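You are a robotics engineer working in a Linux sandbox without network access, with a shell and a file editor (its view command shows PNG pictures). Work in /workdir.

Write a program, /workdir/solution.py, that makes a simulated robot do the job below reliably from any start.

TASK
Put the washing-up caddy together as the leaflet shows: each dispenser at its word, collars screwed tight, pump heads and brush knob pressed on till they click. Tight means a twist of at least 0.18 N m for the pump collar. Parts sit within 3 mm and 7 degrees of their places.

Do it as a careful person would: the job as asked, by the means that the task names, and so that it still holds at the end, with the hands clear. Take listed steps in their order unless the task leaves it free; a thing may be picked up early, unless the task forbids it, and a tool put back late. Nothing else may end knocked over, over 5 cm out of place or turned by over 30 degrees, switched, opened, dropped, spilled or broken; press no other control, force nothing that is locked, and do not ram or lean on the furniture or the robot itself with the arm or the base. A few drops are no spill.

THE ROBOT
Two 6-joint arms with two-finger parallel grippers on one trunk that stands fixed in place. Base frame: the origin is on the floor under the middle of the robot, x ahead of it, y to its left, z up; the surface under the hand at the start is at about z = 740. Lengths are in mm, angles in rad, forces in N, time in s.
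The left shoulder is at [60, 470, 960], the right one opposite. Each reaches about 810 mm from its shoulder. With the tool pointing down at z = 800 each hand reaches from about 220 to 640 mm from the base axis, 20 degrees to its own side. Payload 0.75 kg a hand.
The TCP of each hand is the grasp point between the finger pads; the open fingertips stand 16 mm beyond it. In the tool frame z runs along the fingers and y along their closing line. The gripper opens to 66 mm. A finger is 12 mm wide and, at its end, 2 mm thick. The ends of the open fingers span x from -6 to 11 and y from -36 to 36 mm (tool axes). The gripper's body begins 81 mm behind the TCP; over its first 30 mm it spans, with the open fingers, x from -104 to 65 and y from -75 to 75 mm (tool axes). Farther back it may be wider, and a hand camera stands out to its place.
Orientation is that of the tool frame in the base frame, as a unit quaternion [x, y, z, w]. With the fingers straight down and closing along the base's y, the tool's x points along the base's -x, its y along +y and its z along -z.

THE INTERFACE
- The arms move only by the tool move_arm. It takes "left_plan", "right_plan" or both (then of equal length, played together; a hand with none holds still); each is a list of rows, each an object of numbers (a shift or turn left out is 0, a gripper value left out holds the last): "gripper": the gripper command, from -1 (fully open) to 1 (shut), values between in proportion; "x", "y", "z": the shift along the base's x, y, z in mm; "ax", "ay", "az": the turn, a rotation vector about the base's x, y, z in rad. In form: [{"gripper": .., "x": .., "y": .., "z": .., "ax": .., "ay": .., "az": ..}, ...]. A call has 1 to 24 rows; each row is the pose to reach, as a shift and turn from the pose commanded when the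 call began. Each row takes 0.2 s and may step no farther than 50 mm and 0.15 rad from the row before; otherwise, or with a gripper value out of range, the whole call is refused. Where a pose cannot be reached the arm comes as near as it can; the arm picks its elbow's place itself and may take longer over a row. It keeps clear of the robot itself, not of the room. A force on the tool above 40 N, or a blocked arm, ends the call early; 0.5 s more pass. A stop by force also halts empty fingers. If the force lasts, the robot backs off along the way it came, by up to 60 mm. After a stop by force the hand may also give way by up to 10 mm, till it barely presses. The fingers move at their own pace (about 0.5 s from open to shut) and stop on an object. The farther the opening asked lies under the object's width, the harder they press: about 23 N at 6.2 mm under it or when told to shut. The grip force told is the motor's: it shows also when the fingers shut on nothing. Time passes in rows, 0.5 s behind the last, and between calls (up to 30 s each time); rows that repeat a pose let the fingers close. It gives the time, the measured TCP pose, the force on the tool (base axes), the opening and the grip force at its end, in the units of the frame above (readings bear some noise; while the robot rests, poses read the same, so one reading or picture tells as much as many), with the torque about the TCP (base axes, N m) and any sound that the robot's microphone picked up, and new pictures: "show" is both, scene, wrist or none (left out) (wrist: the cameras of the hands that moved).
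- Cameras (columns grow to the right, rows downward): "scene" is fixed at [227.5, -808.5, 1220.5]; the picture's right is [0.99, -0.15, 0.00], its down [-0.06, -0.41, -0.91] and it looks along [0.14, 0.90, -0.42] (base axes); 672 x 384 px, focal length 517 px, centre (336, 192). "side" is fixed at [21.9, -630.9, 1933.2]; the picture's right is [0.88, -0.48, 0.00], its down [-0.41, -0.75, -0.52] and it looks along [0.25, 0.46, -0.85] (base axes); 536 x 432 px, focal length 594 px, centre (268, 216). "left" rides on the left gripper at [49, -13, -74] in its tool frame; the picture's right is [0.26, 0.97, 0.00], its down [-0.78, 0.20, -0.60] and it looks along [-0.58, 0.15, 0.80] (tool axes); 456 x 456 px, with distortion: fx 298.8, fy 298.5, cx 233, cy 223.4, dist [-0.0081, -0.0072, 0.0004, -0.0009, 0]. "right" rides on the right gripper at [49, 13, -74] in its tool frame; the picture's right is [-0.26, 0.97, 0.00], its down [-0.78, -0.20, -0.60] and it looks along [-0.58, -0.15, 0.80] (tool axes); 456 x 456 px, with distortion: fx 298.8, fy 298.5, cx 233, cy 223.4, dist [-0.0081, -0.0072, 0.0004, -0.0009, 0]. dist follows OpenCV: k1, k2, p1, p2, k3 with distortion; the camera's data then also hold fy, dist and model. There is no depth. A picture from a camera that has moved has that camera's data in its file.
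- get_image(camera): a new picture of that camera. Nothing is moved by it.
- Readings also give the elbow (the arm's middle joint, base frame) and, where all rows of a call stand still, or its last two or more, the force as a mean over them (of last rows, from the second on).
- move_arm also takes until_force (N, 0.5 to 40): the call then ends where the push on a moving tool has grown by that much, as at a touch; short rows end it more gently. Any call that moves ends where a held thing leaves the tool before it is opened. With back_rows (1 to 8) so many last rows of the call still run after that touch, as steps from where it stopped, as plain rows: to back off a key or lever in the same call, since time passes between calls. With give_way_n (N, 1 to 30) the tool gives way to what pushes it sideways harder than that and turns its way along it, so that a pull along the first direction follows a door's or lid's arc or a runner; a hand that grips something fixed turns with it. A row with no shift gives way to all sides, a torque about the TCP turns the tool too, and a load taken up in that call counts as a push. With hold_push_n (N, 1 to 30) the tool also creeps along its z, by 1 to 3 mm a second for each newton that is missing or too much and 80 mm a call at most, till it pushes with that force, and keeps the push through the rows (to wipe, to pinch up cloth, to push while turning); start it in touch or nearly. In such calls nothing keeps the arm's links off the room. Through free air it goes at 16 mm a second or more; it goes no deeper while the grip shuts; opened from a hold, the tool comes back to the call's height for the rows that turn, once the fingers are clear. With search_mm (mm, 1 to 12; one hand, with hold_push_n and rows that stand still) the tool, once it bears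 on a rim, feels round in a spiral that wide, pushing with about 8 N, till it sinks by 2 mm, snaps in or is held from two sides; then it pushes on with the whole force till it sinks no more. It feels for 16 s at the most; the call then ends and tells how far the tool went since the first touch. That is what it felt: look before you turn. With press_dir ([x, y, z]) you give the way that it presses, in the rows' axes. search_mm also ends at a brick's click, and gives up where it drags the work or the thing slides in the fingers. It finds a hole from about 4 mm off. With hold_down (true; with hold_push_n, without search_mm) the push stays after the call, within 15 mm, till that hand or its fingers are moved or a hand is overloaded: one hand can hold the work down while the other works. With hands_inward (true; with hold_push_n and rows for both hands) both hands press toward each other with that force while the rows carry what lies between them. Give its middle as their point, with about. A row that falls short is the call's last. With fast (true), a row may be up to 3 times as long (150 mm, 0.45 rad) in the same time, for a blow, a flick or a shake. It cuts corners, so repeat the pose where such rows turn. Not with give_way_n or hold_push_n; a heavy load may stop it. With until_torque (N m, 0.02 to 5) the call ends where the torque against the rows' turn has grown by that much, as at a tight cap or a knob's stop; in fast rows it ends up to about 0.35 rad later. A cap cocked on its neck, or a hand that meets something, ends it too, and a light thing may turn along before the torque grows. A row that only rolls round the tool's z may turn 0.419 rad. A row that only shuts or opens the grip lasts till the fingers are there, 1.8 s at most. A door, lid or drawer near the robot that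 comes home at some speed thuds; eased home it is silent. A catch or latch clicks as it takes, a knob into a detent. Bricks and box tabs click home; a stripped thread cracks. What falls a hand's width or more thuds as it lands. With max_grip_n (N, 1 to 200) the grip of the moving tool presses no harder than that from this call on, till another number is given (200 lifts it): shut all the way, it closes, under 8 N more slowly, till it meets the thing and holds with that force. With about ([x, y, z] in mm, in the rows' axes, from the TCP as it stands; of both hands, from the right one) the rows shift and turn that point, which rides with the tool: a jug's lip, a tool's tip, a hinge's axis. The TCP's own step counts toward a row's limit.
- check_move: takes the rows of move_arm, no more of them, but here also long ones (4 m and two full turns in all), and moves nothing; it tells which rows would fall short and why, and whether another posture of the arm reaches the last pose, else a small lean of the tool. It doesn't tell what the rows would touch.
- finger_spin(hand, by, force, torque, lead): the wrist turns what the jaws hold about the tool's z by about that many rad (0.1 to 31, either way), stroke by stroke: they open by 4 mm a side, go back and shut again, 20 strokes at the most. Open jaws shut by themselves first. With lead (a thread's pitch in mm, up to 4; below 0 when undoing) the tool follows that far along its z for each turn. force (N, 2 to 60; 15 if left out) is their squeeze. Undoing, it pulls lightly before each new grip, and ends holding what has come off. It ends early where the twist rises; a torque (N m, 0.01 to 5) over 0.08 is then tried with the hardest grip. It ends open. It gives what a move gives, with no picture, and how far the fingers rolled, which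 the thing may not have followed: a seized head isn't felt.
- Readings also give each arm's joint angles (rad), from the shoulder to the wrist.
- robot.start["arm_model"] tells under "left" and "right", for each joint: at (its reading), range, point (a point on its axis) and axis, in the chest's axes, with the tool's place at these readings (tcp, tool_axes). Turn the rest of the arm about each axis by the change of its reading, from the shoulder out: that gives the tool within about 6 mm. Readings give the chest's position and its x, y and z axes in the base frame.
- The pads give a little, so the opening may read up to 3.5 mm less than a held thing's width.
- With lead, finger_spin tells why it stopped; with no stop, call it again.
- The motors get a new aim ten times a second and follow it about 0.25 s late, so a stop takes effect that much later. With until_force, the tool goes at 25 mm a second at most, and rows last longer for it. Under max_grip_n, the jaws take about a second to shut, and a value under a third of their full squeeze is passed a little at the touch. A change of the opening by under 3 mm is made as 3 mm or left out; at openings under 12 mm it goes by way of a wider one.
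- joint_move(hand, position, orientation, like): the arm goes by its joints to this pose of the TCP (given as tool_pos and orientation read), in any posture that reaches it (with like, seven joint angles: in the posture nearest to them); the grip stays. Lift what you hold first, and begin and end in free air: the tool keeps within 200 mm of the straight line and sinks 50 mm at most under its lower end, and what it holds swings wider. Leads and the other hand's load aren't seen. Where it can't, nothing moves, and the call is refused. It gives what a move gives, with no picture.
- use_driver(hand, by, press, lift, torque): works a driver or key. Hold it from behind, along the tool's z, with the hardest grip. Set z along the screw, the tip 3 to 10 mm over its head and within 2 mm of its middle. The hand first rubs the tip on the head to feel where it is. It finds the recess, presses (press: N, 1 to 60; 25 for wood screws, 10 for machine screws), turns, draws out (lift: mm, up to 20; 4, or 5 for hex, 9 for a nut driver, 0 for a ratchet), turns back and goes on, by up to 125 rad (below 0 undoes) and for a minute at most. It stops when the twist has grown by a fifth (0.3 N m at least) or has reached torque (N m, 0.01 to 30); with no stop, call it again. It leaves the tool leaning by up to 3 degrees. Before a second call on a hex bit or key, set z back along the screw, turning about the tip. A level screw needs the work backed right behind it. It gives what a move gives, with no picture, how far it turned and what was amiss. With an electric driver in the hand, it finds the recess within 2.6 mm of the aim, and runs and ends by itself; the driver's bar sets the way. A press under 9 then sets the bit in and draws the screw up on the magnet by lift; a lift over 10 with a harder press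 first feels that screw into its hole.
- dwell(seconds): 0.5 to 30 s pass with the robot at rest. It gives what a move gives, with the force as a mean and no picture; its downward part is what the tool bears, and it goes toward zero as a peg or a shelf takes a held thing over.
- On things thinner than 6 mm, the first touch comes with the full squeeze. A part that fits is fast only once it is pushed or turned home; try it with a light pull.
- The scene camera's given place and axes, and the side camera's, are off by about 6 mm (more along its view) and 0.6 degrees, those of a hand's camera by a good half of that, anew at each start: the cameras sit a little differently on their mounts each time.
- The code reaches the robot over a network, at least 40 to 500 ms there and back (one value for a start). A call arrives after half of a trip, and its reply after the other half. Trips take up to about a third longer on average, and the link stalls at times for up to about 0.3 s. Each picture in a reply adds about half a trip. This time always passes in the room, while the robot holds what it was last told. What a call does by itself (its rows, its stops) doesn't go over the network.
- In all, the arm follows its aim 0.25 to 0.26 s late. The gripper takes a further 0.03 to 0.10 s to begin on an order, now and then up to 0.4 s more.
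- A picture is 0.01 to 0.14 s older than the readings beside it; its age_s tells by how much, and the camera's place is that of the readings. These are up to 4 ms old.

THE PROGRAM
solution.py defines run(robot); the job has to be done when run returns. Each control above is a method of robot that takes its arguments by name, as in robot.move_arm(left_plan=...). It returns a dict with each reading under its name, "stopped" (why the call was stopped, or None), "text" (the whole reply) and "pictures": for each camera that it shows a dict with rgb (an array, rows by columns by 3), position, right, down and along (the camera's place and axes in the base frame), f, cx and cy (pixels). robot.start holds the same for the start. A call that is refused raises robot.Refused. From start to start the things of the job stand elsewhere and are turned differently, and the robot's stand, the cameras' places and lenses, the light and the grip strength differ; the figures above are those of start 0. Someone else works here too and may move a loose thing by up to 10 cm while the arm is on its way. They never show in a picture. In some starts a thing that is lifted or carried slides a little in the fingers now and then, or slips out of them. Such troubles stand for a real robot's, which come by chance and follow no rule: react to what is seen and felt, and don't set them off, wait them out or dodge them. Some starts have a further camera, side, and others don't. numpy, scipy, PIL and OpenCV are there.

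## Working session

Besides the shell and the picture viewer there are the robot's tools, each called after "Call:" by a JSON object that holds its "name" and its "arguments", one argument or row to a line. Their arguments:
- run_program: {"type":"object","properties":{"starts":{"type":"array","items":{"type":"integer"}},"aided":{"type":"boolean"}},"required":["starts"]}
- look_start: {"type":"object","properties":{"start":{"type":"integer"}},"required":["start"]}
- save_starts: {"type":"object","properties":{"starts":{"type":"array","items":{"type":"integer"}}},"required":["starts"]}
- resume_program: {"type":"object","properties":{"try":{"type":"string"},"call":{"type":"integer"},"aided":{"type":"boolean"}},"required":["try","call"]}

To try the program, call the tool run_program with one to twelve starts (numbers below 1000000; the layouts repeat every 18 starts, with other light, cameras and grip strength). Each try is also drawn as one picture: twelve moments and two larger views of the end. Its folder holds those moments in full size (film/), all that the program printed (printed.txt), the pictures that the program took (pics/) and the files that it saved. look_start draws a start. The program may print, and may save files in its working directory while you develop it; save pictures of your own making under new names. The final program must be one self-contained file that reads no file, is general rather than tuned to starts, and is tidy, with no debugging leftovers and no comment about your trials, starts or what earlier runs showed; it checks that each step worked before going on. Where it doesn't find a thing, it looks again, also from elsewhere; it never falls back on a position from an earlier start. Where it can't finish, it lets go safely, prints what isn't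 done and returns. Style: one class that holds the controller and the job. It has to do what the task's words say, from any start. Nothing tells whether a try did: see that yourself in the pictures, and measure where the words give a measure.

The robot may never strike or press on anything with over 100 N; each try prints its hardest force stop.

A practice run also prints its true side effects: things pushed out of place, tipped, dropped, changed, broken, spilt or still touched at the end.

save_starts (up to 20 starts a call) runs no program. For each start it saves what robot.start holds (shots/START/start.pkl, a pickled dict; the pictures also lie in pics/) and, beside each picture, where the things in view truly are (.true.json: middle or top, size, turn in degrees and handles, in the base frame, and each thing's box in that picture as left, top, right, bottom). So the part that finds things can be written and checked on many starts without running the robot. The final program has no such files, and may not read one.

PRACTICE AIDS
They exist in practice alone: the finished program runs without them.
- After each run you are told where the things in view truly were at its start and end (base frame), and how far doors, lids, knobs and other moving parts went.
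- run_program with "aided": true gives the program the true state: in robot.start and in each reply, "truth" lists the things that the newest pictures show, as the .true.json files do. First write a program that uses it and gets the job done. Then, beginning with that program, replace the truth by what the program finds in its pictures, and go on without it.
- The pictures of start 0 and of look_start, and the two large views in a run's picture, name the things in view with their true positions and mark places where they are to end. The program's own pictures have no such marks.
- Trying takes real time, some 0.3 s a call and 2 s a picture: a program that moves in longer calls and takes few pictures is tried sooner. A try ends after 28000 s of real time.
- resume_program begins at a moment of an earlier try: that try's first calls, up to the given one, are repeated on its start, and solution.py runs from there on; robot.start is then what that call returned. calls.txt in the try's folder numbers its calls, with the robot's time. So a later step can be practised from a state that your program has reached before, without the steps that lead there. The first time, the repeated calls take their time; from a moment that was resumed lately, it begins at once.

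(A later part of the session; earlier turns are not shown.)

Call:
{"name": "run_program", "arguments": {
  "starts": [0,2,3,5,8,10],
  "aided": true
}}

```text
start 0: the program ran to its end; ended at 1613 s after 739 calls; force stops 0; side effects: none; picture: runs/034_start0/film.png
truly, at the start (base frame, mm): caddy base middle [502.0, 9.0, 760.0], turned -86.0 degrees; dish soap dispenser middle [417.0, 367.0, 794.0], turned -117.0 degrees; soap pump middle [520.0, -213.0, 819.0], turned -97.0 degrees; hand soap dispenser middle [321.0, 163.0, 794.0], turned -7.0 degrees; soap pump middle [580.0, -220.0, 819.0], turned -97.0 degrees; drain grid middle [622.0, 303.0, 768.0], turned 131.0 degrees; pumice block middle [385.0, 247.0, 767.0], turned 45.0 degrees; laundry soap bar middle [422.0, -279.0, 767.0], turned 87.0 degrees; brush dish middle [384.0, -178.0, 752.0], turned -21.0 degrees; brush head middle [311.0, -288.0, 764.0], turned -139.0 degrees; pump collar middle [409.0, -14.0, 748.0], turned -70.0 degrees; pump head middle [309.0, 3.0, 750.0], turned 125.0 degrees; pump collar middle [355.0, 88.0, 748.0], turned -33.0 degrees; pump head middle [358.0, -108.0, 750.0], turned -72.0 degrees; brush knob middle [604.0, -117.0, 756.0], turned 68.0 degrees; pump block middle [550.0, -217.0, 776.0], turned -97.0 degrees
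truly, at the end (base frame, mm): caddy base middle [502.0, 9.0, 760.0], turned -86.0 degrees; dish soap dispenser middle [495.0, 117.0, 804.0], turned -176.0 degrees; soap pump middle [495.0, 117.0, 828.0], turned 17.0 degrees; hand soap dispenser middle [499.0, 51.0, 804.0], turned 4.0 degrees; soap pump middle [499.0, 51.0, 828.0], turned -27.0 degrees; drain grid middle [505.0, -24.0, 778.0], turned 94.0 degrees; pumice block middle [503.0, -4.0, 783.0], turned 94.0 degrees; laundry soap bar middle [505.0, -44.0, 783.0], turned -85.0 degrees; brush dish middle [510.0, -96.0, 762.0], turned 12.0 degrees; brush head middle [511.0, -95.0, 779.0], turned -121.0 degrees; pump collar middle [495.0, 117.0, 862.0], turned -81.0 degrees; pump head middle [483.0, 116.0, 895.0], turned -87.0 degrees; pump collar middle [499.0, 51.0, 862.0], turned 31.0 degrees; pump head middle [488.0, 50.0, 895.0], turned -86.0 degrees; brush knob middle [511.0, -95.0, 807.0], turned 73.0 degrees; plate hoop middle [480.0, -645.0, 793.0], turned -90.0 degrees
The caddy is put together.

start 2: the program ran to its end; ended at 1494 s after 739 calls; force stops 0; side effects: none; picture: runs/034_start2/film.png
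truly, at the start (base frame, mm): caddy base middle [550.0, 278.0, 760.0], turned 89.0 degrees; dish soap dispenser middle [451.0, 337.0, 794.0], turned -103.0 degrees; soap pump middle [455.0, -170.0, 819.0], turned -97.0 degrees; hand soap dispenser middle [401.0, 238.0, 794.0], turned -108.0 degrees; soap pump middle [514.0, -178.0, 819.0], turned -97.0 degrees; drain grid middle [320.0, 337.0, 768.0], turned 122.0 degrees; pumice block middle [346.0, 145.0, 767.0], turned 135.0 degrees; laundry soap bar middle [432.0, -20.0, 767.0], turned -99.0 degrees; brush dish middle [292.0, -47.0, 752.0], turned -166.0 degrees; brush head middle [290.0, -232.0, 764.0], turned 124.0 degrees; pump collar middle [450.0, 157.0, 748.0], turned -117.0 degrees; pump head middle [291.0, 38.0, 750.0], turned -79.0 degrees; pump collar middle [386.0, 71.0, 748.0], turned -140.0 degrees; pump head middle [495.0, -99.0, 750.0], turned -46.0 degrees; brush knob middle [482.0, 71.0, 756.0], turned 148.0 degrees; pump block middle [484.0, -174.0, 776.0], turned -97.0 degrees
truly, at the end (base frame, mm): caddy base middle [550.0, 278.0, 760.0], turned 89.0 degrees; dish soap dispenser middle [548.0, 170.0, 804.0], turned -91.0 degrees; soap pump middle [548.0, 170.0, 828.0], turned 0.0 degrees; hand soap dispenser middle [549.0, 235.0, 804.0], turned 179.0 degrees; soap pump middle [549.0, 235.0, 828.0], turned 155.0 degrees; drain grid middle [551.0, 311.0, 778.0], turned -91.0 degrees; pumice block middle [549.0, 291.0, 783.0], turned -93.0 degrees; laundry soap bar middle [549.0, 330.0, 783.0], turned -92.0 degrees; brush dish middle [551.0, 383.0, 762.0], turned 179.0 degrees; brush head middle [552.0, 383.0, 779.0], turned 137.0 degrees; pump collar middle [549.0, 235.0, 862.0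], turned -118.0 degrees; pump head middle [560.0, 170.0, 894.0], turned 90.0 degrees; pump collar middle [548.0, 170.0, 862.0], turned -127.0 degrees; pump head middle [561.0, 235.0, 894.0], turned 90.0 degrees; brush knob middle [552.0, 383.0, 807.0], turned 158.0 degrees; filter spout middle [496.0, 526.0, 812.0], turned -90.0 degrees
The caddy is put together.

start 3: the program ran to its end; ended at 1511 s after 748 calls; force stops 0; side effects: sinkset dish was dropped, not set down; sinkset hands was dropped, not set down; sinkset pumice was dropped, not set down; picture: runs/034_start3/film.png
truly, at the start (base frame, mm): caddy base middle [483.0, -90.0, 760.0], turned -90.0 degrees; dish soap dispenser middle [565.0, 224.0, 794.0], turned 16.0 degrees; soap pump middle [446.0, -373.0, 819.0], turned -73.0 degrees; hand soap dispenser middle [594.0, 131.0, 794.0], turned 32.0 degrees; soap pump middle [503.0, -356.0, 819.0], turned -73.0 degrees; drain grid middle [349.0, 170.0, 768.0], turned -163.0 degrees; pumice block middle [615.0, -71.0, 767.0], turned -158.0 degrees; laundry soap bar middle [597.0, -307.0, 767.0], turned 67.0 degrees; brush dish middle [326.0, -244.0, 752.0], turned -126.0 degrees; brush head middle [353.0, -367.0, 764.0], turned 85.0 degrees; pump collar middle [369.0, 26.0, 748.0], turned 18.0 degrees; pump head middle [388.0, -98.0, 750.0], turned -48.0 degrees; pump collar middle [329.0, -63.0, 748.0], turned -18.0 degrees; pump head middle [300.0, -121.0, 750.0], turned -75.0 degrees; brush knob middle [595.0, -218.0, 756.0], turned 102.0 degrees; pump block middle [475.0, -365.0, 776.0], turned -73.0 degrees
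truly, at the end (base frame, mm): caddy base middle [483.0, -90.0, 760.0], turned -90.0 degrees; dish soap dispenser middle [483.0, 18.0, 804.0], turned 0.0 degrees; soap pump middle [483.0, -49.0, 828.0], turned -76.0 degrees; hand soap dispenser middle [483.0, -48.0, 804.0], turned -90.0 degrees; soap pump middle [483.0, 18.0, 828.0], turned -119.0 degrees; drain grid middle [484.0, -123.0, 778.0], turned -89.0 degrees; pumice block middle [484.0, -104.0, 783.0], turned 91.0 degrees; laundry soap bar middle [483.0, -143.0, 783.0], turned 90.0 degrees; brush dish middle [483.0, -196.0, 762.0], turned -55.0 degrees; brush head middle [482.0, -196.0, 779.0], turned 98.0 degrees; pump collar middle [483.0, -48.0, 862.0], turned 4.0 degrees; pump head middle [471.0, 18.0, 894.0], turned -89.0 degrees; pump collar middle [483.0, 18.0, 862.0], turned -3.0 degrees; pump head middle [472.0, -49.0, 894.0], turned -90.0 degrees; brush knob middle [482.0, -196.0, 807.0], turned 102.0 degrees; inlet elbow middle [465.0, 457.0, 767.0], turned -90.0 degrees
The caddy is put together.

start 5: the program ran to its end; ended at 1036 s after 379 calls; force stops 0; side effects: none; picture: runs/034_start5/film.png
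truly, at the start (base frame, mm): caddy base middle [429.0, -59.0, 760.0], turned 83.0 degrees; dish soap dispenser middle [361.0, 150.0, 794.0], turned -79.0 degrees; soap pump middle [421.0, -263.0, 819.0], turned -112.0 degrees; hand soap dispenser middle [549.0, 149.0, 794.0], turned 152.0 degrees; soap pump middle [477.0, -286.0, 819.0], turned -112.0 degrees; drain grid middle [432.0, 311.0, 768.0], turned -35.0 degrees; pumice block middle [592.0, 240.0, 767.0], turned 150.0 degrees; laundry soap bar middle [560.0, -91.0, 767.0], turned -26.0 degrees; brush dish middle [284.0, -318.0, 752.0], turned 44.0 degrees; brush head middle [371.0, -368.0, 764.0], turned 12.0 degrees; pump collar middle [301.0, 70.0, 748.0], turned 10.0 degrees; pump head middle [297.0, -86.0, 750.0], turned 107.0 degrees; pump collar middle [296.0, 13.0, 748.0], turned -100.0 degrees; pump head middle [297.0, -174.0, 750.0], turned 60.0 degrees; brush knob middle [549.0, -205.0, 756.0], turned -176.0 degrees; pump block middle [449.0, -274.0, 776.0], turned -112.0 degrees
truly, at the end (base frame, mm): caddy base middle [429.0, -59.0, 760.0], turned 83.0 degrees; dish soap dispenser middle [230.0, 106.0, 765.0], turned -100.0 degrees; soap pump middle [421.0, -263.0, 819.0], turned -112.0 degrees; hand soap dispenser middle [418.0, -27.0, 795.0], turned 84.0 degrees; soap pump middle [477.0, -286.0, 819.0], turned -112.0 degrees; drain grid middle [432.0, 311.0, 768.0], turned -35.0 degrees; pumice block middle [592.0, 240.0, 767.0], turned 150.0 degrees; laundry soap bar middle [560.0, -91.0, 767.0], turned -26.0 degrees; brush dish middle [284.0, -318.0, 752.0], turned 44.0 degrees; brush head middle [371.0, -368.0, 764.0], turned 12.0 degrees; pump collar middle [298.0, 64.0, 748.0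], turned 9.0 degrees; pump head middle [297.0, -86.0, 750.0], turned 107.0 degrees; pump collar middle [296.0, 13.0, 748.0], turned -100.0 degrees; pump head middle [297.0, -174.0, 750.0], turned 60.0 degrees; brush knob middle [549.0, -205.0, 756.0], turned -176.0 degrees; filter spout middle [496.0, 426.0, 812.0], turned -90.0 degrees
Gave up: the DISH dispenser is not where it was
Gave up: a move was refused: row 6 steps farther than a row can; nothing moved
Gave up: a move was refused: row 7 steps farther than a row can; nothing moved
Gave up: a move was refused: row 7 steps farther than a row can; nothing moved
Gave up: a move was refused: row 7 steps farther than a row can; nothing moved
Gave up: a move was refused: row 7 steps farther than a row can; nothing moved
Not in place: DISH dispenser, HANDS dispenser, first pump, second pump, first collar, second collar, first head, second head, grid, pumice, soap, dish, brush, knob

start 8: the program ran to its end; ended at 1582 s after 819 calls; force stops 0; side effects: none; picture: runs/034_start8/film.png
truly, at the start (base frame, mm): caddy base middle [484.0, 16.0, 760.0], turned -88.0 degrees; dish soap dispenser middle [370.0, 258.0, 794.0], turned -60.0 degrees; soap pump middle [441.0, -242.0, 819.0], turned -76.0 degrees; hand soap dispenser middle [463.0, 219.0, 794.0], turned 4.0 degrees; soap pump middle [499.0, -227.0, 819.0], turned -76.0 degrees; drain grid middle [604.0, 331.0, 768.0], turned 171.0 degrees; pumice block middle [570.0, 242.0, 767.0], turned 128.0 degrees; laundry soap bar middle [605.0, 68.0, 767.0], turned 113.0 degrees; brush dish middle [374.0, -337.0, 752.0], turned 156.0 degrees; brush head middle [331.0, -190.0, 764.0], turned 121.0 degrees; pump collar middle [336.0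, 104.0, 748.0], turned 140.0 degrees; pump head middle [392.0, -87.0, 750.0], turned 23.0 degrees; pump collar middle [365.0, 46.0, 748.0], turned -91.0 degrees; pump head middle [454.0, -159.0, 750.0], turned -76.0 degrees; brush knob middle [601.0, -86.0, 756.0], turned 145.0 degrees; pump block middle [470.0, -234.0, 776.0], turned -76.0 degrees
truly, at the end (base frame, mm): caddy base middle [484.0, 16.0, 760.0], turned -88.0 degrees; dish soap dispenser middle [480.0, 124.0, 804.0], turned -88.0 degrees; soap pump middle [483.0, 58.0, 828.0], turned -133.0 degrees; hand soap dispenser middle [483.0, 58.0, 804.0], turned 2.0 degrees; soap pump middle [480.0, 124.0, 828.0], turned -119.0 degrees; drain grid middle [486.0, -19.0, 778.0], turned 92.0 degrees; pumice block middle [486.0, 1.0, 783.0], turned -91.0 degrees; laundry soap bar middle [485.0, -37.0, 783.0], turned -89.0 degrees; brush dish middle [488.0, -90.0, 762.0], turned 171.0 degrees; brush head middle [490.0, -90.0, 779.0], turned 120.0 degrees; pump collar middle [480.0, 124.0, 862.0], turned 158.0 degrees; pump head middle [471.0, 57.0, 895.0], turned -88.0 degrees; pump collar middle [483.0, 58.0, 862.0], turned -120.0 degrees; pump head middle [468.0, 124.0, 895.0], turned -90.0 degrees; brush knob middle [490.0, -90.0, 807.0], turned 178.0 degrees; plate hoop middle [480.0, -645.0, 793.0], turned -90.0 degrees
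The caddy is put together.

start 10: the program ran to its end; ended at 1514 s after 856 calls; force stops 0; side effects: none; picture: runs/034_start10/film.png
truly, at the start (base frame, mm): caddy base middle [493.0, 7.0, 760.0], turned 80.0 degrees; dish soap dispenser middle [565.0, 403.0, 794.0], turned -67.0 degrees; soap pump middle [501.0, -234.0, 819.0], turned -88.0 degrees; hand soap dispenser middle [484.0, 352.0, 794.0], turned -94.0 degrees; soap pump middle [561.0, -232.0, 819.0], turned -88.0 degrees; drain grid middle [329.0, 320.0, 768.0], turned -121.0 degrees; pumice block middle [557.0, 311.0, 767.0], turned -168.0 degrees; laundry soap bar middle [614.0, -121.0, 767.0], turned 58.0 degrees; brush dish middle [367.0, -150.0, 752.0], turned 26.0 degrees; brush head middle [347.0, -243.0, 764.0], turned 15.0 degrees; pump collar middle [318.0, 186.0, 748.0], turned -67.0 degrees; pump head middle [383.0, 83.0, 750.0], turned -124.0 degrees; pump collar middle [383.0, 185.0, 748.0], turned -74.0 degrees; pump head middle [343.0, -64.0, 750.0], turned 43.0 degrees; brush knob middle [615.0, -23.0, 756.0], turned 30.0 degrees; plate hoop middle [480.0, -675.0, 793.0], turned -90.0 degrees
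truly, at the end (base frame, mm): caddy base middle [493.0, 7.0, 760.0], turned 81.0 degrees; dish soap dispenser middle [476.0, -100.0, 804.0], turned -99.0 degrees; soap pump middle [487.0, -34.0, 828.0], turned -74.0 degrees; hand soap dispenser middle [487.0, -34.0, 804.0], turned -99.0 degrees; soap pump middle [475.0, -100.0, 828.0], turned -68.0 degrees; drain grid middle [500.0, 40.0, 778.0], turned 80.0 degrees; pumice block middle [495.0, 22.0, 783.0], turned -100.0 degrees; laundry soap bar middle [500.0, 60.0, 783.0], turned -100.0 degrees; brush dish middle [511.0, 111.0, 762.0], turned 0.0 degrees; brush head middle [512.0, 110.0, 779.0], turned 27.0 degrees; pump collar middle [487.0, -34.0, 862.0], turned -166.0 degrees; pump head middle [487.0, -102.0, 894.0], turned 80.0 degrees; pump collar middle [476.0, -100.0, 862.0], turned -37.0 degrees; pump head middle [498.0, -36.0, 895.0], turned 79.0 degrees; brush knob middle [512.0, 110.0, 807.0], turned 21.0 degrees; filter spout middle [546.0, 526.0, 812.0], turned -90.0 degrees
The caddy is put together.
```

```bash
cd /workdir; for s in 0 2 3 8 10; do echo "--- $s"; grep "DROP\|FOUND\|MISHAP\|^plan .*True" runs/034_start$s/log.txt | grep -v "left the tool\|slipped out" | cut -c1-170; done
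```

```text
--- 0
DROP DISH dispenser [470.99 291.31 814.21] row 8 of 16
FOUND DISH dispenser [472.55 287.35 794.  ] lean 0 parent None {('dish soap dispenser', 468.0, 289.0, 794.0, 0)}
DROP HANDS dispenser [322.82 161.09 857.04] row 5 of 19
FOUND HANDS dispenser [322.68 160.92 794.  ] lean 0 parent None {('hand soap dispenser', 319.0, 162.0, 794.0, 0)}
MISHAP the second head is not where it was
FOUND second head [335.17 -59.49 750.  ] lean 0 parent None {('pump head', 333.0, -58.0, 750.0, 0)}
DROP pumice [411.63  22.27 853.85] row 27 of 45
FOUND pumice [396.31  57.06 751.09] lean 89 parent None {('pumice block', 393.0, 59.0, 752.0, 90)}
plan pumice right 5.5 tilt -12 slant [ 0. -0. -0.] spot None relay True
DROP soap [ 468.46 -227.55  853.53] row 15 of 34
FOUND soap [ 433.16 -222.33  751.63] lean 91 parent None {('laundry soap bar', 431.0, -221.0, 752.0, 90)}
plan soap right 10.9 tilt 75 slant [ 0.  0. -0.] spot None relay True
DROP dish [512.25 -97.52 830.49] row 12 of 15
FOUND dish [512.03 -98.25 762.27] lean 1 parent base {('brush dish', 510.0, -96.0, 762.0, 0)}
DROP brush [ 355.36 -257.18  811.27] row 7 of 22
FOUND brush [ 399.67 -256.58  764.  ] lean 0 parent None {('brush head', 397.0, -255.0, 764.0, 0)}
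--- 2
DROP DISH dispenser [454.03 335.89 786.79] row 2 of 14
FOUND DISH dispenser [454.26 337.12 794.  ] lean 0 parent None {('dish soap dispenser', 451.0, 338.0, 794.0, 0)}
DROP HANDS dispenser [435.02 231.79 869.18] row 8 of 17
FOUND HANDS dispenser [479.07 232.34 782.7 ] lean 69 parent None {('hand soap dispenser', 477.0, 234.0, 782.0, 69)}
plan second pump right 4.9 tilt 60 slant [-0.  0. -0.] spot None relay True
FOUND pumice [230.87  21.83 751.39] lean 89 parent None {('pumice block', 230.0, 24.0, 752.0, 90)}
plan pumice right 5.8 tilt -27 slant [0. 0. 0.] spot None relay True
DROP soap [520.95  94.99 942.58] row 16 of 30
FOUND soap [533.59  79.23 766.9 ] lean 0 parent None {('laundry soap bar', 532.0, 81.0, 767.0, 0)}
DROP dish [553.08 383.44 808.78] row 34 of 36
FOUND dish [554.   382.14 762.  ] lean 0 parent base {('brush dish', 551.0, 383.0, 762.0, 0)}
DROP brush [289.9   11.58 821.32] row 3 of 32
FOUND brush [289.45  11.44 764.  ] lean 0 parent None {('brush head', 288.0, 12.0, 764.0, 0)}
--- 3
DROP DISH dispenser [492.62  29.44 883.35] row 16 of 22
FOUND DISH dispenser [490.48  31.84 824.23] lean 0 parent None {('dish soap dispenser', 489.0, 32.0, 824.0, 0)}
DROP HANDS dispenser [491.5  -42.46 884.26] row 16 of 22
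FOUND HANDS dispenser [ 490.89 -125.64  800.47] lean 101 parent None {('hand soap dispenser', 492.0, -125.0, 798.0, 101)}
plan HANDS dispenser right 3.2 tilt -90 slant [-0.  0. -0.] spot None relay True
MISHAP the grid is not where it was
FOUND grid [417.68 148.17 767.95] lean 0 parent None {('drain grid', 417.0, 148.0, 768.0, 0)}
DROP pumice [570.66 -74.09 917.41] row 25 of 52
FOUND pumice [ 620.03 -109.1   752.46] lean 91 parent None {('pumice block', 620.0, -110.0, 752.0, 90)}
plan pumice right 13.9 tilt -42 slant [0. 0. 0.] spot None relay True
DROP soap [ 587.31 -275.72  839.77] row 7 of 15
FOUND soap [ 586.61 -275.59  766.9 ] lean 0 parent None {('laundry soap bar', 586.0, -275.0, 767.0, 0)}
DROP dish [ 408.79 -210.13  836.3 ] row 9 of 15
FOUND dish [ 407.43 -208.56  752.  ] lean 0 parent None {('brush dish', 407.0, -209.0, 752.0, 0)}
DROP brush [ 451.32 -263.56  834.09] row 11 of 16
FOUND brush [ 459.82 -258.73  764.  ] lean 0 parent None {('brush head', 460.0, -258.0, 764.0, 0)}
--- 8
DROP DISH dispenser [370.08 260.08 820.1 ] row 3 of 17
FOUND DISH dispenser [368.47 260.57 794.  ] lean 0 parent None {('dish soap dispenser', 370.0, 257.0, 794.0, 0)}
DROP HANDS dispenser [460.29 222.64 875.27] row 6 of 20
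FOUND HANDS dispenser [459.72 223.66 794.  ] lean 0 parent None {('hand soap dispenser', 462.0, 219.0, 794.0, 0)}
DROP pumice [471.98 306.85 946.67] row 9 of 46
FOUND pumice [472.72 306.83 766.9 ] lean 0 parent None {('pumice block', 475.0, 302.0, 767.0, 0)}
DROP soap [449.35 -50.4  832.82] row 17 of 22
FOUND soap [373.   -87.64 751.99] lean 89 parent None {('laundry soap bar', 372.0, -92.0, 752.0, 90)}
plan soap right 5.2 tilt -27 slant [0. 0. 0.] spot None relay True
DROP dish [ 379.18 -330.18  813.4 ] row 3 of 19
FOUND dish [ 394.95 -330.1   752.  ] lean 0 parent None {('brush dish', 393.0, -334.0, 752.0, 0)}
DROP brush [ 423.71 -117.5   813.11] row 9 of 13
FOUND brush [ 391.13 -115.62  764.  ] lean 0 parent None {('brush head', 391.0, -119.0, 764.0, 0)}
--- 10
DROP DISH dispenser [330.14   9.1  783.13] row 2 of 15
FOUND DISH dispenser [329.11   7.66 794.  ] lean 0 parent None {('dish soap dispenser', 330.0, 2.0, 794.0, 0)}
DROP HANDS dispenser [493.58 306.92 868.21] row 9 of 26
FOUND HANDS dispenser [375.85 253.28 766.22] lean 90 parent None {('hand soap dispenser', 381.0, 247.0, 765.0, 90)}
plan HANDS dispenser left 2.5 tilt -90 slant [-0.  0. -0.] spot None relay True
DROP pumice [540.73 221.24 814.8 ] row 22 of 46
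FOUND pumice [560.66 184.63 766.9 ] lean 0 parent None {('pumice block', 564.0, 175.0, 767.0, 0)}
DROP soap [393.36  20.73 869.73] row 6 of 21
FOUND soap [392.98  20.7  766.9 ] lean 0 parent None {('laundry soap bar', 394.0, 14.0, 767.0, 0)}
FOUND dish [321.82 -19.96 752.  ] lean 0 parent None {('brush dish', 322.0, -26.0, 752.0, 0)}
DROP dish [505.76 119.69 812.47] row 16 of 18
FOUND dish [508.64 120.17 762.24] lean 1 parent base {('brush dish', 511.0, 112.0, 762.0, 0)}
DROP brush [346.14  -0.87 849.42] row 7 of 18
FOUND brush [340.71   5.52 764.  ] lean 0 parent None {('brush head', 342.0, 0.0, 764.0, 0)}
```

```bash
cd /workdir && grep -v "snap\|see base" runs/034_start5/log.txt | sed -n 18,110p | cut -c1-190
```

```text
plan DISH dispenser right 1.5 tilt 35 slant [ 0.  0. -0.] spot None relay False
  see DISH dispenser [0.69] [94] [ 1.12 -0.12  0.02 -0.15  0.16 -0.32]
  see DISH dispenser [0.72] [129] [ 0.2  -0.12  0.1   0.01  0.1  -0.  ]
  grasp miss [-0.65  0.15 -2.36  0.2  -0.05 -0.3 ]
  width 22.4 24 32.9
  see DISH dispenser [0.69] [141] [-0.38  0.06 -0.09 -0.14  0.38  0.13]
  easiest 0.7529637244935151
DROP DISH dispenser [359.95 145.49 813.36] row 4 of 25
MISHAP the DISH dispenser has slipped out
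== search DISH dispenser call 51 t=133.5 cpu=29
  trials DISH dispenser [(0.05, -41, 90), (0.04, -44, 90), (0.05, -45, 88), (0.04, -47, 90), (0.04, -48, 90)] [433.87  69.58 783.05]
  trials DISH dispenser [(0.05, -68, 96), (0.05, -68, 90), (0.05, -69, 90), (0.04, -74, 90), (0.04, -75, 80)] [439.87  72.58 785.95]
DISH dispenser 0.05
  trials DISH dispenser [(0.51, 134, 89), (0.5, 132, 89), (0.4, 93, 88), (0.4, 92, 88), (0.35, 70, 89)] [230.16 106.01 765.6 ]
  trials DISH dispenser [(0.4, 96, 90), (0.4, 96, 90), (0.39, 92, 90), (0.31, 61, 88), (0.31, 60, 88)] [229.99 105.47 765.8 ]
DISH dispenser 0.4
FOUND DISH dispenser [230.16 105.32 765.88] lean 90 parent None {('dish soap dispenser', 230.0, 106.0, 765.0, 90)}
plan DISH dispenser left 1.6 tilt 90 slant [0. 0. 0.] spot None relay True
  see DISH dispenser [0.75] [101] [ 0.86 -1.51  0.06 -0.59 -0.11 -0.15]
  see DISH dispenser [0.79] [122] [ 1.07  0.26  0.53  0.08 -0.14  0.07]
  grasp miss [  1.45  -0.21 -47.43   0.01   0.17   0.04]
  width 0.0 50 25.8
MISHAP the DISH dispenser is not between the fingers
== search DISH dispenser call 152 t=442.7 cpu=173
  trials DISH dispenser [(0.44, 109, 89), (0.44, 108, 91), (0.44, 107, 89), (0.44, 106, 90), (0.34, 71, 89)] [230.06 105.51 765.56]
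DISH dispenser 0.44
FOUND DISH dispenser [230.15 105.49 765.59] lean 90 parent None {('dish soap dispenser', 230.0, 106.0, 765.0, 90)}
plan DISH dispenser left 1.6 tilt 90 slant [0. 0. 0.] spot None relay True
  see DISH dispenser [0.74] [100] [ 1.37 -1.28  0.28 -0.34 -0.02 -0.16]
  see DISH dispenser [0.82] [126] [0.43 0.36 0.62 0.11 0.   0.04]
  grasp miss [ 11.72 -10.07 -57.96   2.77   3.13  -0.15]
  width 0.0 50 23.2
MISHAP the DISH dispenser is not between the fingers
== search DISH dispenser call 174 t=514.0 cpu=206
  trials DISH dispenser [(0.44, 99, 89), (0.44, 99, 90), (0.42, 96, 89), (0.42, 95, 89), (0.42, 93, 90)] [230.04 105.59 765.61]
DISH dispenser 0.44
FOUND DISH dispenser [230.09 105.58 765.63] lean 90 parent None {('dish soap dispenser', 230.0, 106.0, 765.0, 90)}
plan DISH dispenser left 1.6 tilt 90 slant [0. 0. 0.] spot None relay True
  see DISH dispenser [0.8] [102] [ 0.67 -1.05 -0.06 -0.07  0.05 -0.05]
  see DISH dispenser [0.72] [132] [ 0.17  0.24  0.24 -0.04 -0.13  0.05]
  grasp miss [ 40.3  -41.13 -72.61   9.82  10.93   0.33]
  width 0.0 50 26.0
MISHAP the DISH dispenser is not between the fingers
== search DISH dispenser call 195 t=589.2 cpu=240
  trials DISH dispenser [(0.45, 96, 90), (0.44, 94, 90), (0.44, 93, 89), (0.38, 70, 91), (0.34, 62, 87)] [230.16 105.57 765.42]
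DISH dispenser 0.45
FOUND DISH dispenser [230.18 105.55 765.44] lean 90 parent None {('dish soap dispenser', 230.0, 106.0, 765.0, 90)}
plan DISH dispenser left 1.6 tilt 90 slant [0. 0. 0.] spot None relay True
  see DISH dispenser [0.77] [90] [ 0.24 -0.62  0.11  0.14 -0.05  0.54]
  see DISH dispenser [0.79] [107] [ 0.05 -0.2   0.09 -0.17 -0.12  0.19]
  grasp miss [ 63.41 -59.17 -68.24  14.91  16.48   0.14]
  width 0.0 50 25.7
MISHAP the DISH dispenser is not between the fingers
== search DISH dispenser call 216 t=670.5 cpu=273
  trials DISH dispenser [(0.45, 88, 90), (0.4, 74, 89), (0.38, 66, 91), (0.34, 58, 89), (0.33, 53, 87)] [230.18 105.49 765.53]
DISH dispenser 0.45
FOUND DISH dispenser [230.21 105.48 765.57] lean 90 parent None {('dish soap dispenser', 230.0, 106.0, 765.0, 90)}
plan DISH dispenser left 1.6 tilt 90 slant [0. 0. 0.] spot None relay True
  see DISH dispenser [0.8] [80] [ 0.07 -0.51 -0.15 -0.01  0.09  0.21]
  see DISH dispenser [0.82] [92] [-0.6  -0.05  0.6   0.03  0.14  0.08]
  grasp miss [ 78.97 -73.58 -64.97  19.09  20.93  -0.18]
  width 0.0 50 23.3
MISHAP the DISH dispenser is not between the fingers
== search DISH dispenser call 238 t=754.4 cpu=306
  trials DISH dispenser [(0.49, 109, 90), (0.47, 102, 90), (0.23, 14, 81), (0.23, 14, 79), (0.2, 3, 0)] [229.73 105.07 765.84]
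DISH dispenser 0.49
FOUND DISH dispenser [229.76 105.02 765.89] lean 91 parent None {('dish soap dispenser', 230.0, 106.0, 765.0, 90)}
plan DISH dispenser left 1.6 tilt 90 slant [0. 0. 0.] spot None relay True
  see DISH dispenser [0.86] [60] [-0.21 -0.04 -0.05 -0.02 -0.06 -0.04]
  see DISH dispenser [0.87] [61] [ 0.01  0.07 -0.05  0.06 -0.04 -0.02]
  grasp miss [  98.9  -102.09  -56.26   26.71   27.02    0.15]
  width 23.6 50 32.9
MISHAP the DISH dispenser is not between the fingers
== search DISH dispenser call 267 t=823.6 cpu=335
  trials DISH dispenser [(0.35, 27, 103), (0.42, 26, 0), (0.33, 17, 0), (0.24, 9, 90), (0.21, 5, 98)] [226.13  93.94 794.  ]
DISH dispenser 0.42
FOUND DISH dispenser [226.1   93.86 794.  ] lean 0 parent None set()
plan DISH dispenser right 0.2 tilt 10 slant [0. 0. 0.] spot None relay False
  !! 286 move_arm None ['the left forearm leant on something, up to 5 N']
  !! 287 move_arm None ['the left forearm leant on something, up to 5 N']
  see DISH dispenser [0.24 0.24 0.24] [39] [ 0.46  2.45  0.03  0.03 -0.03  1.03]
MISHAP the DISH dispenser is not where it was
GAVE UP the DISH dispenser is not where it was
plan HANDS dispenser left 1.3 tilt 35 slant [-0.  0.  0.] spot None relay False
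  see HANDS dispenser [0.8] [128] [-0.3   0.06  0.76 -0.26  0.25 -0.24]
  grasp miss [12.78 -6.64 -3.03  0.12  3.    0.98]
  width 0.0 24 25.9
MISHAP the HANDS dispenser is not between the fingers
== search HANDS dispenser call 302 t=909.3 cpu=376
  trials HANDS dispenser [(0.54, 189, 0), (0.53, 189, 0), (0.53, 188, 0), (0.53, 186, 0), (0.53, 185, 0)] [546.01 135.39 794.09]
HANDS dispenser 0.54
FOUND HANDS dispenser [545.87 135.38 794.  ] lean 0 parent None {('hand soap dispenser', 546.0, 135.0, 794.0, 0)}
plan HANDS dispenser left 1.3 tilt 35 slant [-0.  0.  0.] spot None relay False
```

```bash
cd /workdir; ls; wc -l src/*.py; ls runs/034_start5; tail -60 runs/034_start5/log.txt
```

```text
__pycache__
_resume.py
build.sh
dev.py
e1.py
e2.py
e3.py
e4.py
e5.py
e6.py
ed1.py
ed2.py
ed3.py
ed4.py
ed5.py
ed6.py
ed7.py
ed8.py
ed9.py
final.sh
fit1.py
fit2.py
fit3.py
fit4.py
fit5.py
fit6.py
fit7.py
fit8.py
fs.py
job.py
kin.py
lay.py
lg.sh
log.txt
mk.sh
off.py
old_handicaps.pkl
pics
res.py
runs
sect.py
shots
show.py
show2.py
shp.py
solution.py
src
src_old_a
src_old_b
src_old_c
src_old_d
src_old_e
src_old_f
src_old_g
start0
sub.py
t1.py
t10.py
t11.py
t12.py
t13.py
t14.py
t15.py
t16.py
t17.py
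t18.py
t19.py
t2.py
t20.py
t21.py
t22.py
t23.py
t24.py
t25.py
t26.py
t27.py
t28.py
t29.py
t3.py
t30.py
t31.py
t32.py
t33.py
t34.py
t35.py
t36.py
t4.py
t5.py
t6.py
t7.py
t8.py
t9.py
tools.py
tr.py
v
vis.py
x1.py
x2.py
x3.py
x4.py
x5.py
x6.py
x7.py
xc.py
xlib.py
   189 src/a_geometry.py
   334 src/b_shapes.py
   271 src/c_pictures.py
   332 src/d_sense.py
   176 src/e_move.py
   242 src/f_plan.py
   204 src/g_look.py
   424 src/h_handle.py
    10 src/z_run.py
  2182 total
calls.txt
ck
film
film.png
log.pkl
log.txt
pics
printed.txt
solution.py
st
plan grid left 1.9 tilt 40 slant [-0.  0. -0.] spot None relay False
MISHAP a move was refused: row 7 steps farther than a row can; nothing moved
plan grid left 1.9 tilt 40 slant [-0.  0. -0.] spot None relay False
MISHAP a move was refused: row 7 steps farther than a row can; nothing moved
plan grid left 1.9 tilt 40 slant [-0.  0. -0.] spot None relay False
MISHAP a move was refused: row 7 steps farther than a row can; nothing moved
plan grid left 1.9 tilt 40 slant [-0.  0. -0.] spot None relay False
MISHAP a move was refused: row 7 steps farther than a row can; nothing moved
GAVE UP a move was refused: row 7 steps farther than a row can; nothing moved
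plan pumice left 4.4 tilt -30 slant [-0.  0.  0.] spot None relay False
MISHAP a move was refused: row 7 steps farther than a row can; nothing moved
plan pumice left 4.4 tilt -30 slant [-0.  0.  0.] spot None relay False
MISHAP a move was refused: row 7 steps farther than a row can; nothing moved
plan pumice left 4.4 tilt -30 slant [-0.  0.  0.] spot None relay False
MISHAP a move was refused: row 7 steps farther than a row can; nothing moved
plan pumice left 4.4 tilt -30 slant [-0.  0.  0.] spot None relay False
MISHAP a move was refused: row 7 steps farther than a row can; nothing moved
plan pumice left 4.4 tilt -30 slant [-0.  0.  0.] spot None relay False
MISHAP a move was refused: row 7 steps farther than a row can; nothing moved
plan pumice left 4.4 tilt -30 slant [-0.  0.  0.] spot None relay False
MISHAP a move was refused: row 7 steps farther than a row can; nothing moved
plan pumice left 4.4 tilt -30 slant [-0.  0.  0.] spot None relay False
MISHAP a move was refused: row 7 steps farther than a row can; nothing moved
plan pumice left 4.4 tilt -30 slant [-0.  0.  0.] spot None relay False
MISHAP a move was refused: row 7 steps farther than a row can; nothing moved
GAVE UP a move was refused: row 7 steps farther than a row can; nothing moved
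plan soap right 3.4 tilt 10 slant [-0.  0. -0.] spot None relay False
MISHAP a move was refused: row 7 steps farther than a row can; nothing moved
plan soap right 3.4 tilt 10 slant [-0.  0. -0.] spot None relay False
MISHAP a move was refused: row 7 steps farther than a row can; nothing moved
plan soap right 3.4 tilt 10 slant [-0.  0. -0.] spot None relay False
MISHAP a move was refused: row 7 steps farther than a row can; nothing moved
plan soap right 3.4 tilt 10 slant [-0.  0. -0.] spot None relay False
MISHAP a move was refused: row 7 steps farther than a row can; nothing moved
plan soap right 3.4 tilt 10 slant [-0.  0. -0.] spot None relay False
MISHAP a move was refused: row 7 steps farther than a row can; nothing moved
plan soap right 3.4 tilt 10 slant [-0.  0. -0.] spot None relay False
MISHAP a move was refused: row 7 steps farther than a row can; nothing moved
plan soap right 3.4 tilt 10 slant [-0.  0. -0.] spot None relay False
MISHAP a move was refused: row 7 steps farther than a row can; nothing moved
plan soap right 3.4 tilt 10 slant [-0.  0. -0.] spot None relay False
MISHAP a move was refused: row 7 steps farther than a row can; nothing moved
GAVE UP a move was refused: row 7 steps farther than a row can; nothing moved
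plan dish right 3.6 tilt 15 slant [-0.  0. -0.] spot None relay False
MISHAP a move was refused: row 7 steps farther than a row can; nothing moved
plan dish right 3.6 tilt 15 slant [-0.  0. -0.] spot None relay False
MISHAP a move was refused: row 7 steps farther than a row can; nothing moved
plan dish right 3.6 tilt 15 slant [-0.  0. -0.] spot None relay False
MISHAP a move was refused: row 7 steps farther than a row can; nothing moved
plan dish right 3.6 tilt 15 slant [-0.  0. -0.] spot None relay False
MISHAP a move was refused: row 7 steps farther than a row can; nothing moved
plan dish right 3.6 tilt 15 slant [-0.  0. -0.] spot None relay False
MISHAP a move was refused: row 7 steps farther than a row can; nothing moved
plan dish right 3.6 tilt 15 slant [-0.  0. -0.] spot None relay False
MISHAP a move was refused: row 7 steps farther than a row can; nothing moved
plan dish right 3.6 tilt 15 slant [-0.  0. -0.] spot None relay False
MISHAP a move was refused: row 7 steps farther than a row can; nothing moved
plan dish right 3.6 tilt 15 slant [-0.  0. -0.] spot None relay False
MISHAP a move was refused: row 7 steps farther than a row can; nothing moved
GAVE UP a move was refused: row 7 steps farther than a row can; nothing moved
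```

```bash
cd /workdir; cat src/e_move.py
```

```text
    # ------------------------------------------------------------ moving

    def take(self, reading):
        self.reading = reading
        for hand, arm in self.arms.items():
            load = self.held(hand)
            if load and STEP_OF[load.name].finish == "press":
                load.clicked |= any(sound in str(reading.get("heard")) for sound in ("snap", "click"))
            joints = read_joints(hand, reading)
            self.drift(hand, length(joints - arm.joints))
            arm.joints, arm.opening = joints, reading[hand + "_grip_width"]

    def send(self, hand, aims, opening=None, **options):
        """Plays one row for each aim of the joints."""
        arm = self.arms[hand]
        start, frames = forward(hand, arm.aim), forward(hand, np.array(aims))
        turns = Rotation.from_matrix(frames[:, :3, :3] @ start[:3, :3].T).as_rotvec()
        rows = [dict(zip(("x", "y", "z", "ax", "ay", "az"), map(float, row)))
                for row in np.c_[frames[:, :3, 3] - start[:3, 3], turns]]
        if opening is not None:
            rows[0]["gripper"] = float(np.clip(1 - opening / 33, -1, 1))
        try:
            self.take(self.robot.move_arm(**{hand + "_plan": rows}, **options))
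        except self.robot.Refused as refusal:
            raise Mishap(f"a move was refused: {refusal}") from refusal
        arm.aim = aims[-1]
        if self.reading["stopped"]:
            arm.aim = arm.joints - sag(hand, arm.joints)
            if "left the tool" not in self.reading["stopped"]:
                self.bumps.append(self.place(self.tools[hand]))
            raise Mishap(self.reading["stopped"])
        if self.lost(hand):
            raise Mishap(f"the {self.held(hand).name} has slipped out")

    def lost(self, hand):
        return self.held(hand) and self.arms[hand].opening < max(self.held(hand).width - 4.5, 0.5)

    def play(self, hand, aims, pace, opening=None):
        """Runs through aims of the joints at so many mm a row, easing in and out."""
        aims = np.array([self.arms[hand].aim, *aims])
        frames = forward(hand, aims)
        turns = Rotation.from_matrix(frames[1:, :3, :3] @ frames[:-1, :3, :3].swapaxes(1, 2)).magnitude()
        steps = np.maximum(length(np.diff(frames[:, :3, 3], axis=0)) / pace, turns / min(0.135, pace / 80))
        passed = np.r_[0, np.cumsum(steps)]
        ticks = np.arange(int(passed[-1]) + 3) + 0.5
        marks = np.cumsum(np.minimum(1, np.minimum(ticks / 1.5, ticks[::-1] / 2.5)))
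        rows = np.array([np.interp(marks * passed[-1] / marks[-1], passed, column) for column in aims.T]).T
        for rows in np.array_split(rows, int(np.ceil(len(rows) / 22))):
            self.send(hand, rows, opening)

    def follow(self, hand, postures, pace=45, opening=None, free=True):
        """Runs through postures, leading each joint by as much as weight and friction hold it back."""
        arm, aims = self.arms[hand], []
        lead = arm.aim + sag(hand, arm.joints) - arm.joints
        for here, there in zip([arm.joints, *postures], postures):
            way = np.linspace(here, there, int(abs(there - here).max() / 0.05) + 2)
            moving = abs(there - here) > 2e-4
            lead = np.where(moving, FRICTION * np.sign(there - here), 0.3 * np.clip(lead, -FRICTION, FRICTION))
            aims += list(way - sag(hand, way) + lead)
        self.play(hand, aims, pace, opening)
        if free:
            arm.aim = arm.aim + LEARNING * np.clip(arm.joints - postures[-1], -0.03, 0.03)

    def postures(self, hand, frames):
        """The joint readings at which the tool truly has these poses; NaN where it cannot."""
        arm = self.arms[hand]
        joints = backward(hand, inverse(arm.parent.frame) @ frames @ inverse(self.tools[hand].frame)) - arm.offsets
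        return np.where(((joints > JOINT_LOW) & (joints < JOINT_HIGH)).all(-1, keepdims=True), joints, np.nan)

    def posture(self, hand, frame):
        """The joint readings for a pose, with the tool leaning as little as it must to get there."""
        tip = frame[:3, 3]
        leans = np.arange(0, 0.7, 0.004)[:, None] * unit(np.cross(frame[:3, 2], tip - SHOULDER[hand]))
        joints = self.postures(hand, pose(tip, leans) @ pose(-tip) @ frame)
        joints = joints[~np.isnan(joints[:, 0])]
        if not len(joints):
            raise Mishap("out of reach")
        return joints[0]

    def line(self, hand, start, end):
        """The postures along the straight way between two poses of the tool."""
        step = untwist(inverse(start) @ end)
        shares = np.linspace(0, 1, int(length(step[:3]) / 25) + 2)
        return [self.posture(hand, start @ twist(share * step)) for share in shares]

    def glide(self, hand, frame, pace=25, free=True):
        self.follow(hand, self.line(hand, self.place(self.tools[hand]), frame)[1:], pace, free=free)

    def miss(self, hand, frame, point):
        """The shift of a point on the tool and the turn that are lacking to a pose, and how the joints make them."""
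        arm, here = self.arms[hand], self.place(self.tools[hand])
        slopes = jacobian(hand, arm.joints + arm.offsets, carry(inverse(arm.parent.frame) @ here, point))
        return np.r_[carry(frame, point) - carry(here, point), untwist(frame @ inverse(here))[3:]], slopes

    def home_in(self, hand, frame, within=2.5):
        """Mends what a move has left between the tool and its pose, and tells whether there was need."""
        for moves in range(3):
            miss = self.miss(hand, frame, PAD)[0]
            if length(miss[:3]) < within and length(miss[3:]) < 0.025:
                return moves > 0
            self.follow(hand, [self.posture(hand, frame)], 15)
        return True

    def trim(self, hand, frame, point):
        """Sets the wrist so that the shoulder alone takes a point of the tool to its place; gives that last step.

        The wrist's joints have the least friction, and joints that are left at rest add no error.
        """
        arm = self.arms[hand]
        for remaining in range(3, -1, -1):
            miss, slopes = self.miss(hand, frame, point)
            shoulder, *wrist = np.linalg.solve(slopes[:3, [1, 3, 4]], miss[:3])
            wrist = np.clip(wrist, -0.05, 0.05) * (np.abs(wrist) * length(slopes[:2, 3:5].T) > 0.5)
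            if not (remaining and wrist.any()):
                return shoulder
            self.follow(hand, [arm.joints + np.r_[0, 0, 0, wrist, 0]], 15)

    def scrub(self, hand, frame, point):
        """Rubs a point of the tool round its place in a widening spiral, by the wrist alone."""
        miss, slopes = self.miss(hand, frame, point)
        spiral = np.r_[np.linspace(1.5, 4, 21), 2, 0] * np.exp(0.9j * np.arange(23))
        wrist = np.linalg.lstsq(slopes[:3, 3:5], np.c_[miss[:2] + spiral.view(float).reshape(-1, 2), [0] * 23].T)[0]
        self.send(hand, self.arms[hand].aim + np.pad(np.clip(wrist.T, -0.04, 0.04), ((0, 0), (3, 1))))

    def travel(self, hand, frame, opening=None, alone=True):
        """Goes up, across and down to a pose, no higher than it must; the other hand makes way first."""
        if alone:
            self.park(OTHER[hand])
        arm, here, load = self.arms[hand], self.place(self.tools[hand]), self.held(hand)
        self.busy, pace = hand, 28 if load else 45
        self.parked.discard(hand)
        lowest = max(here[2, 3], frame[2, 3])
        for height in np.arange(lowest, max(lowest + 1, TABLE + 420), 20):
            up = self.line(hand, here, raised(here, height - here[2, 3]))
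            down = self.line(hand, raised(frame, height - frame[2, 3]), frame)
            across = np.linspace(up[-1], down[0], int(abs(down[0] - up[-1]).max() / 0.04) + 2)
            points = self.hand_points(hand, across, max(arm.opening, opening or 0), load)
            if self.clearance(*points, load).min() > 17:
                break
        else:
            raise Mishap("no free way")
        if height > here[2, 3] + 1:
            self.follow(hand, up[1:], pace)
        self.follow(hand, down, pace, opening)

    def push(self, hand, force):
        """Bears down on what the tool touches, by so many N more."""
        arm = self.arms[hand]
        slopes = jacobian(hand, arm.joints, carry(forward(hand, arm.joints), PAD))
        self.play(hand, [arm.aim - force * slopes[2] / STIFFNESS], 6)

    def grip(self, hand, opening):
        self.send(hand, [self.arms[hand].aim], opening)

    def park(self, hand):
        if hand not in self.parked:
            self.travel(hand, pointing([480, 560 * SIDE[hand], 1040], 0), alone=False)
            self.parked.add(hand)

    def snap(self, hand):
        """A picture from the hand's camera, taken at rest."""
        arm = self.arms[hand]
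        self.send(hand, [arm.aim], show="wrist")
        return make_view(self.reading["pictures"][hand], hand, arm.joints, arm.opening)

    def tour(self, hands, stops, shift):
        """Pictures of the whole work place, those toward the middle first."""
        views = {}
        for hand in hands:
            for index, (x, y, z, azimuth) in enumerate(stops):
                self.travel(hand, pointing(np.add([x, y * SIDE[hand], z], shift), azimuth * SIDE[hand]), 66)
                views[index, hand] = self.snap(hand)
        views = [views[key] for key in sorted(views)]
        self.review(views, self.known())
        return views
```

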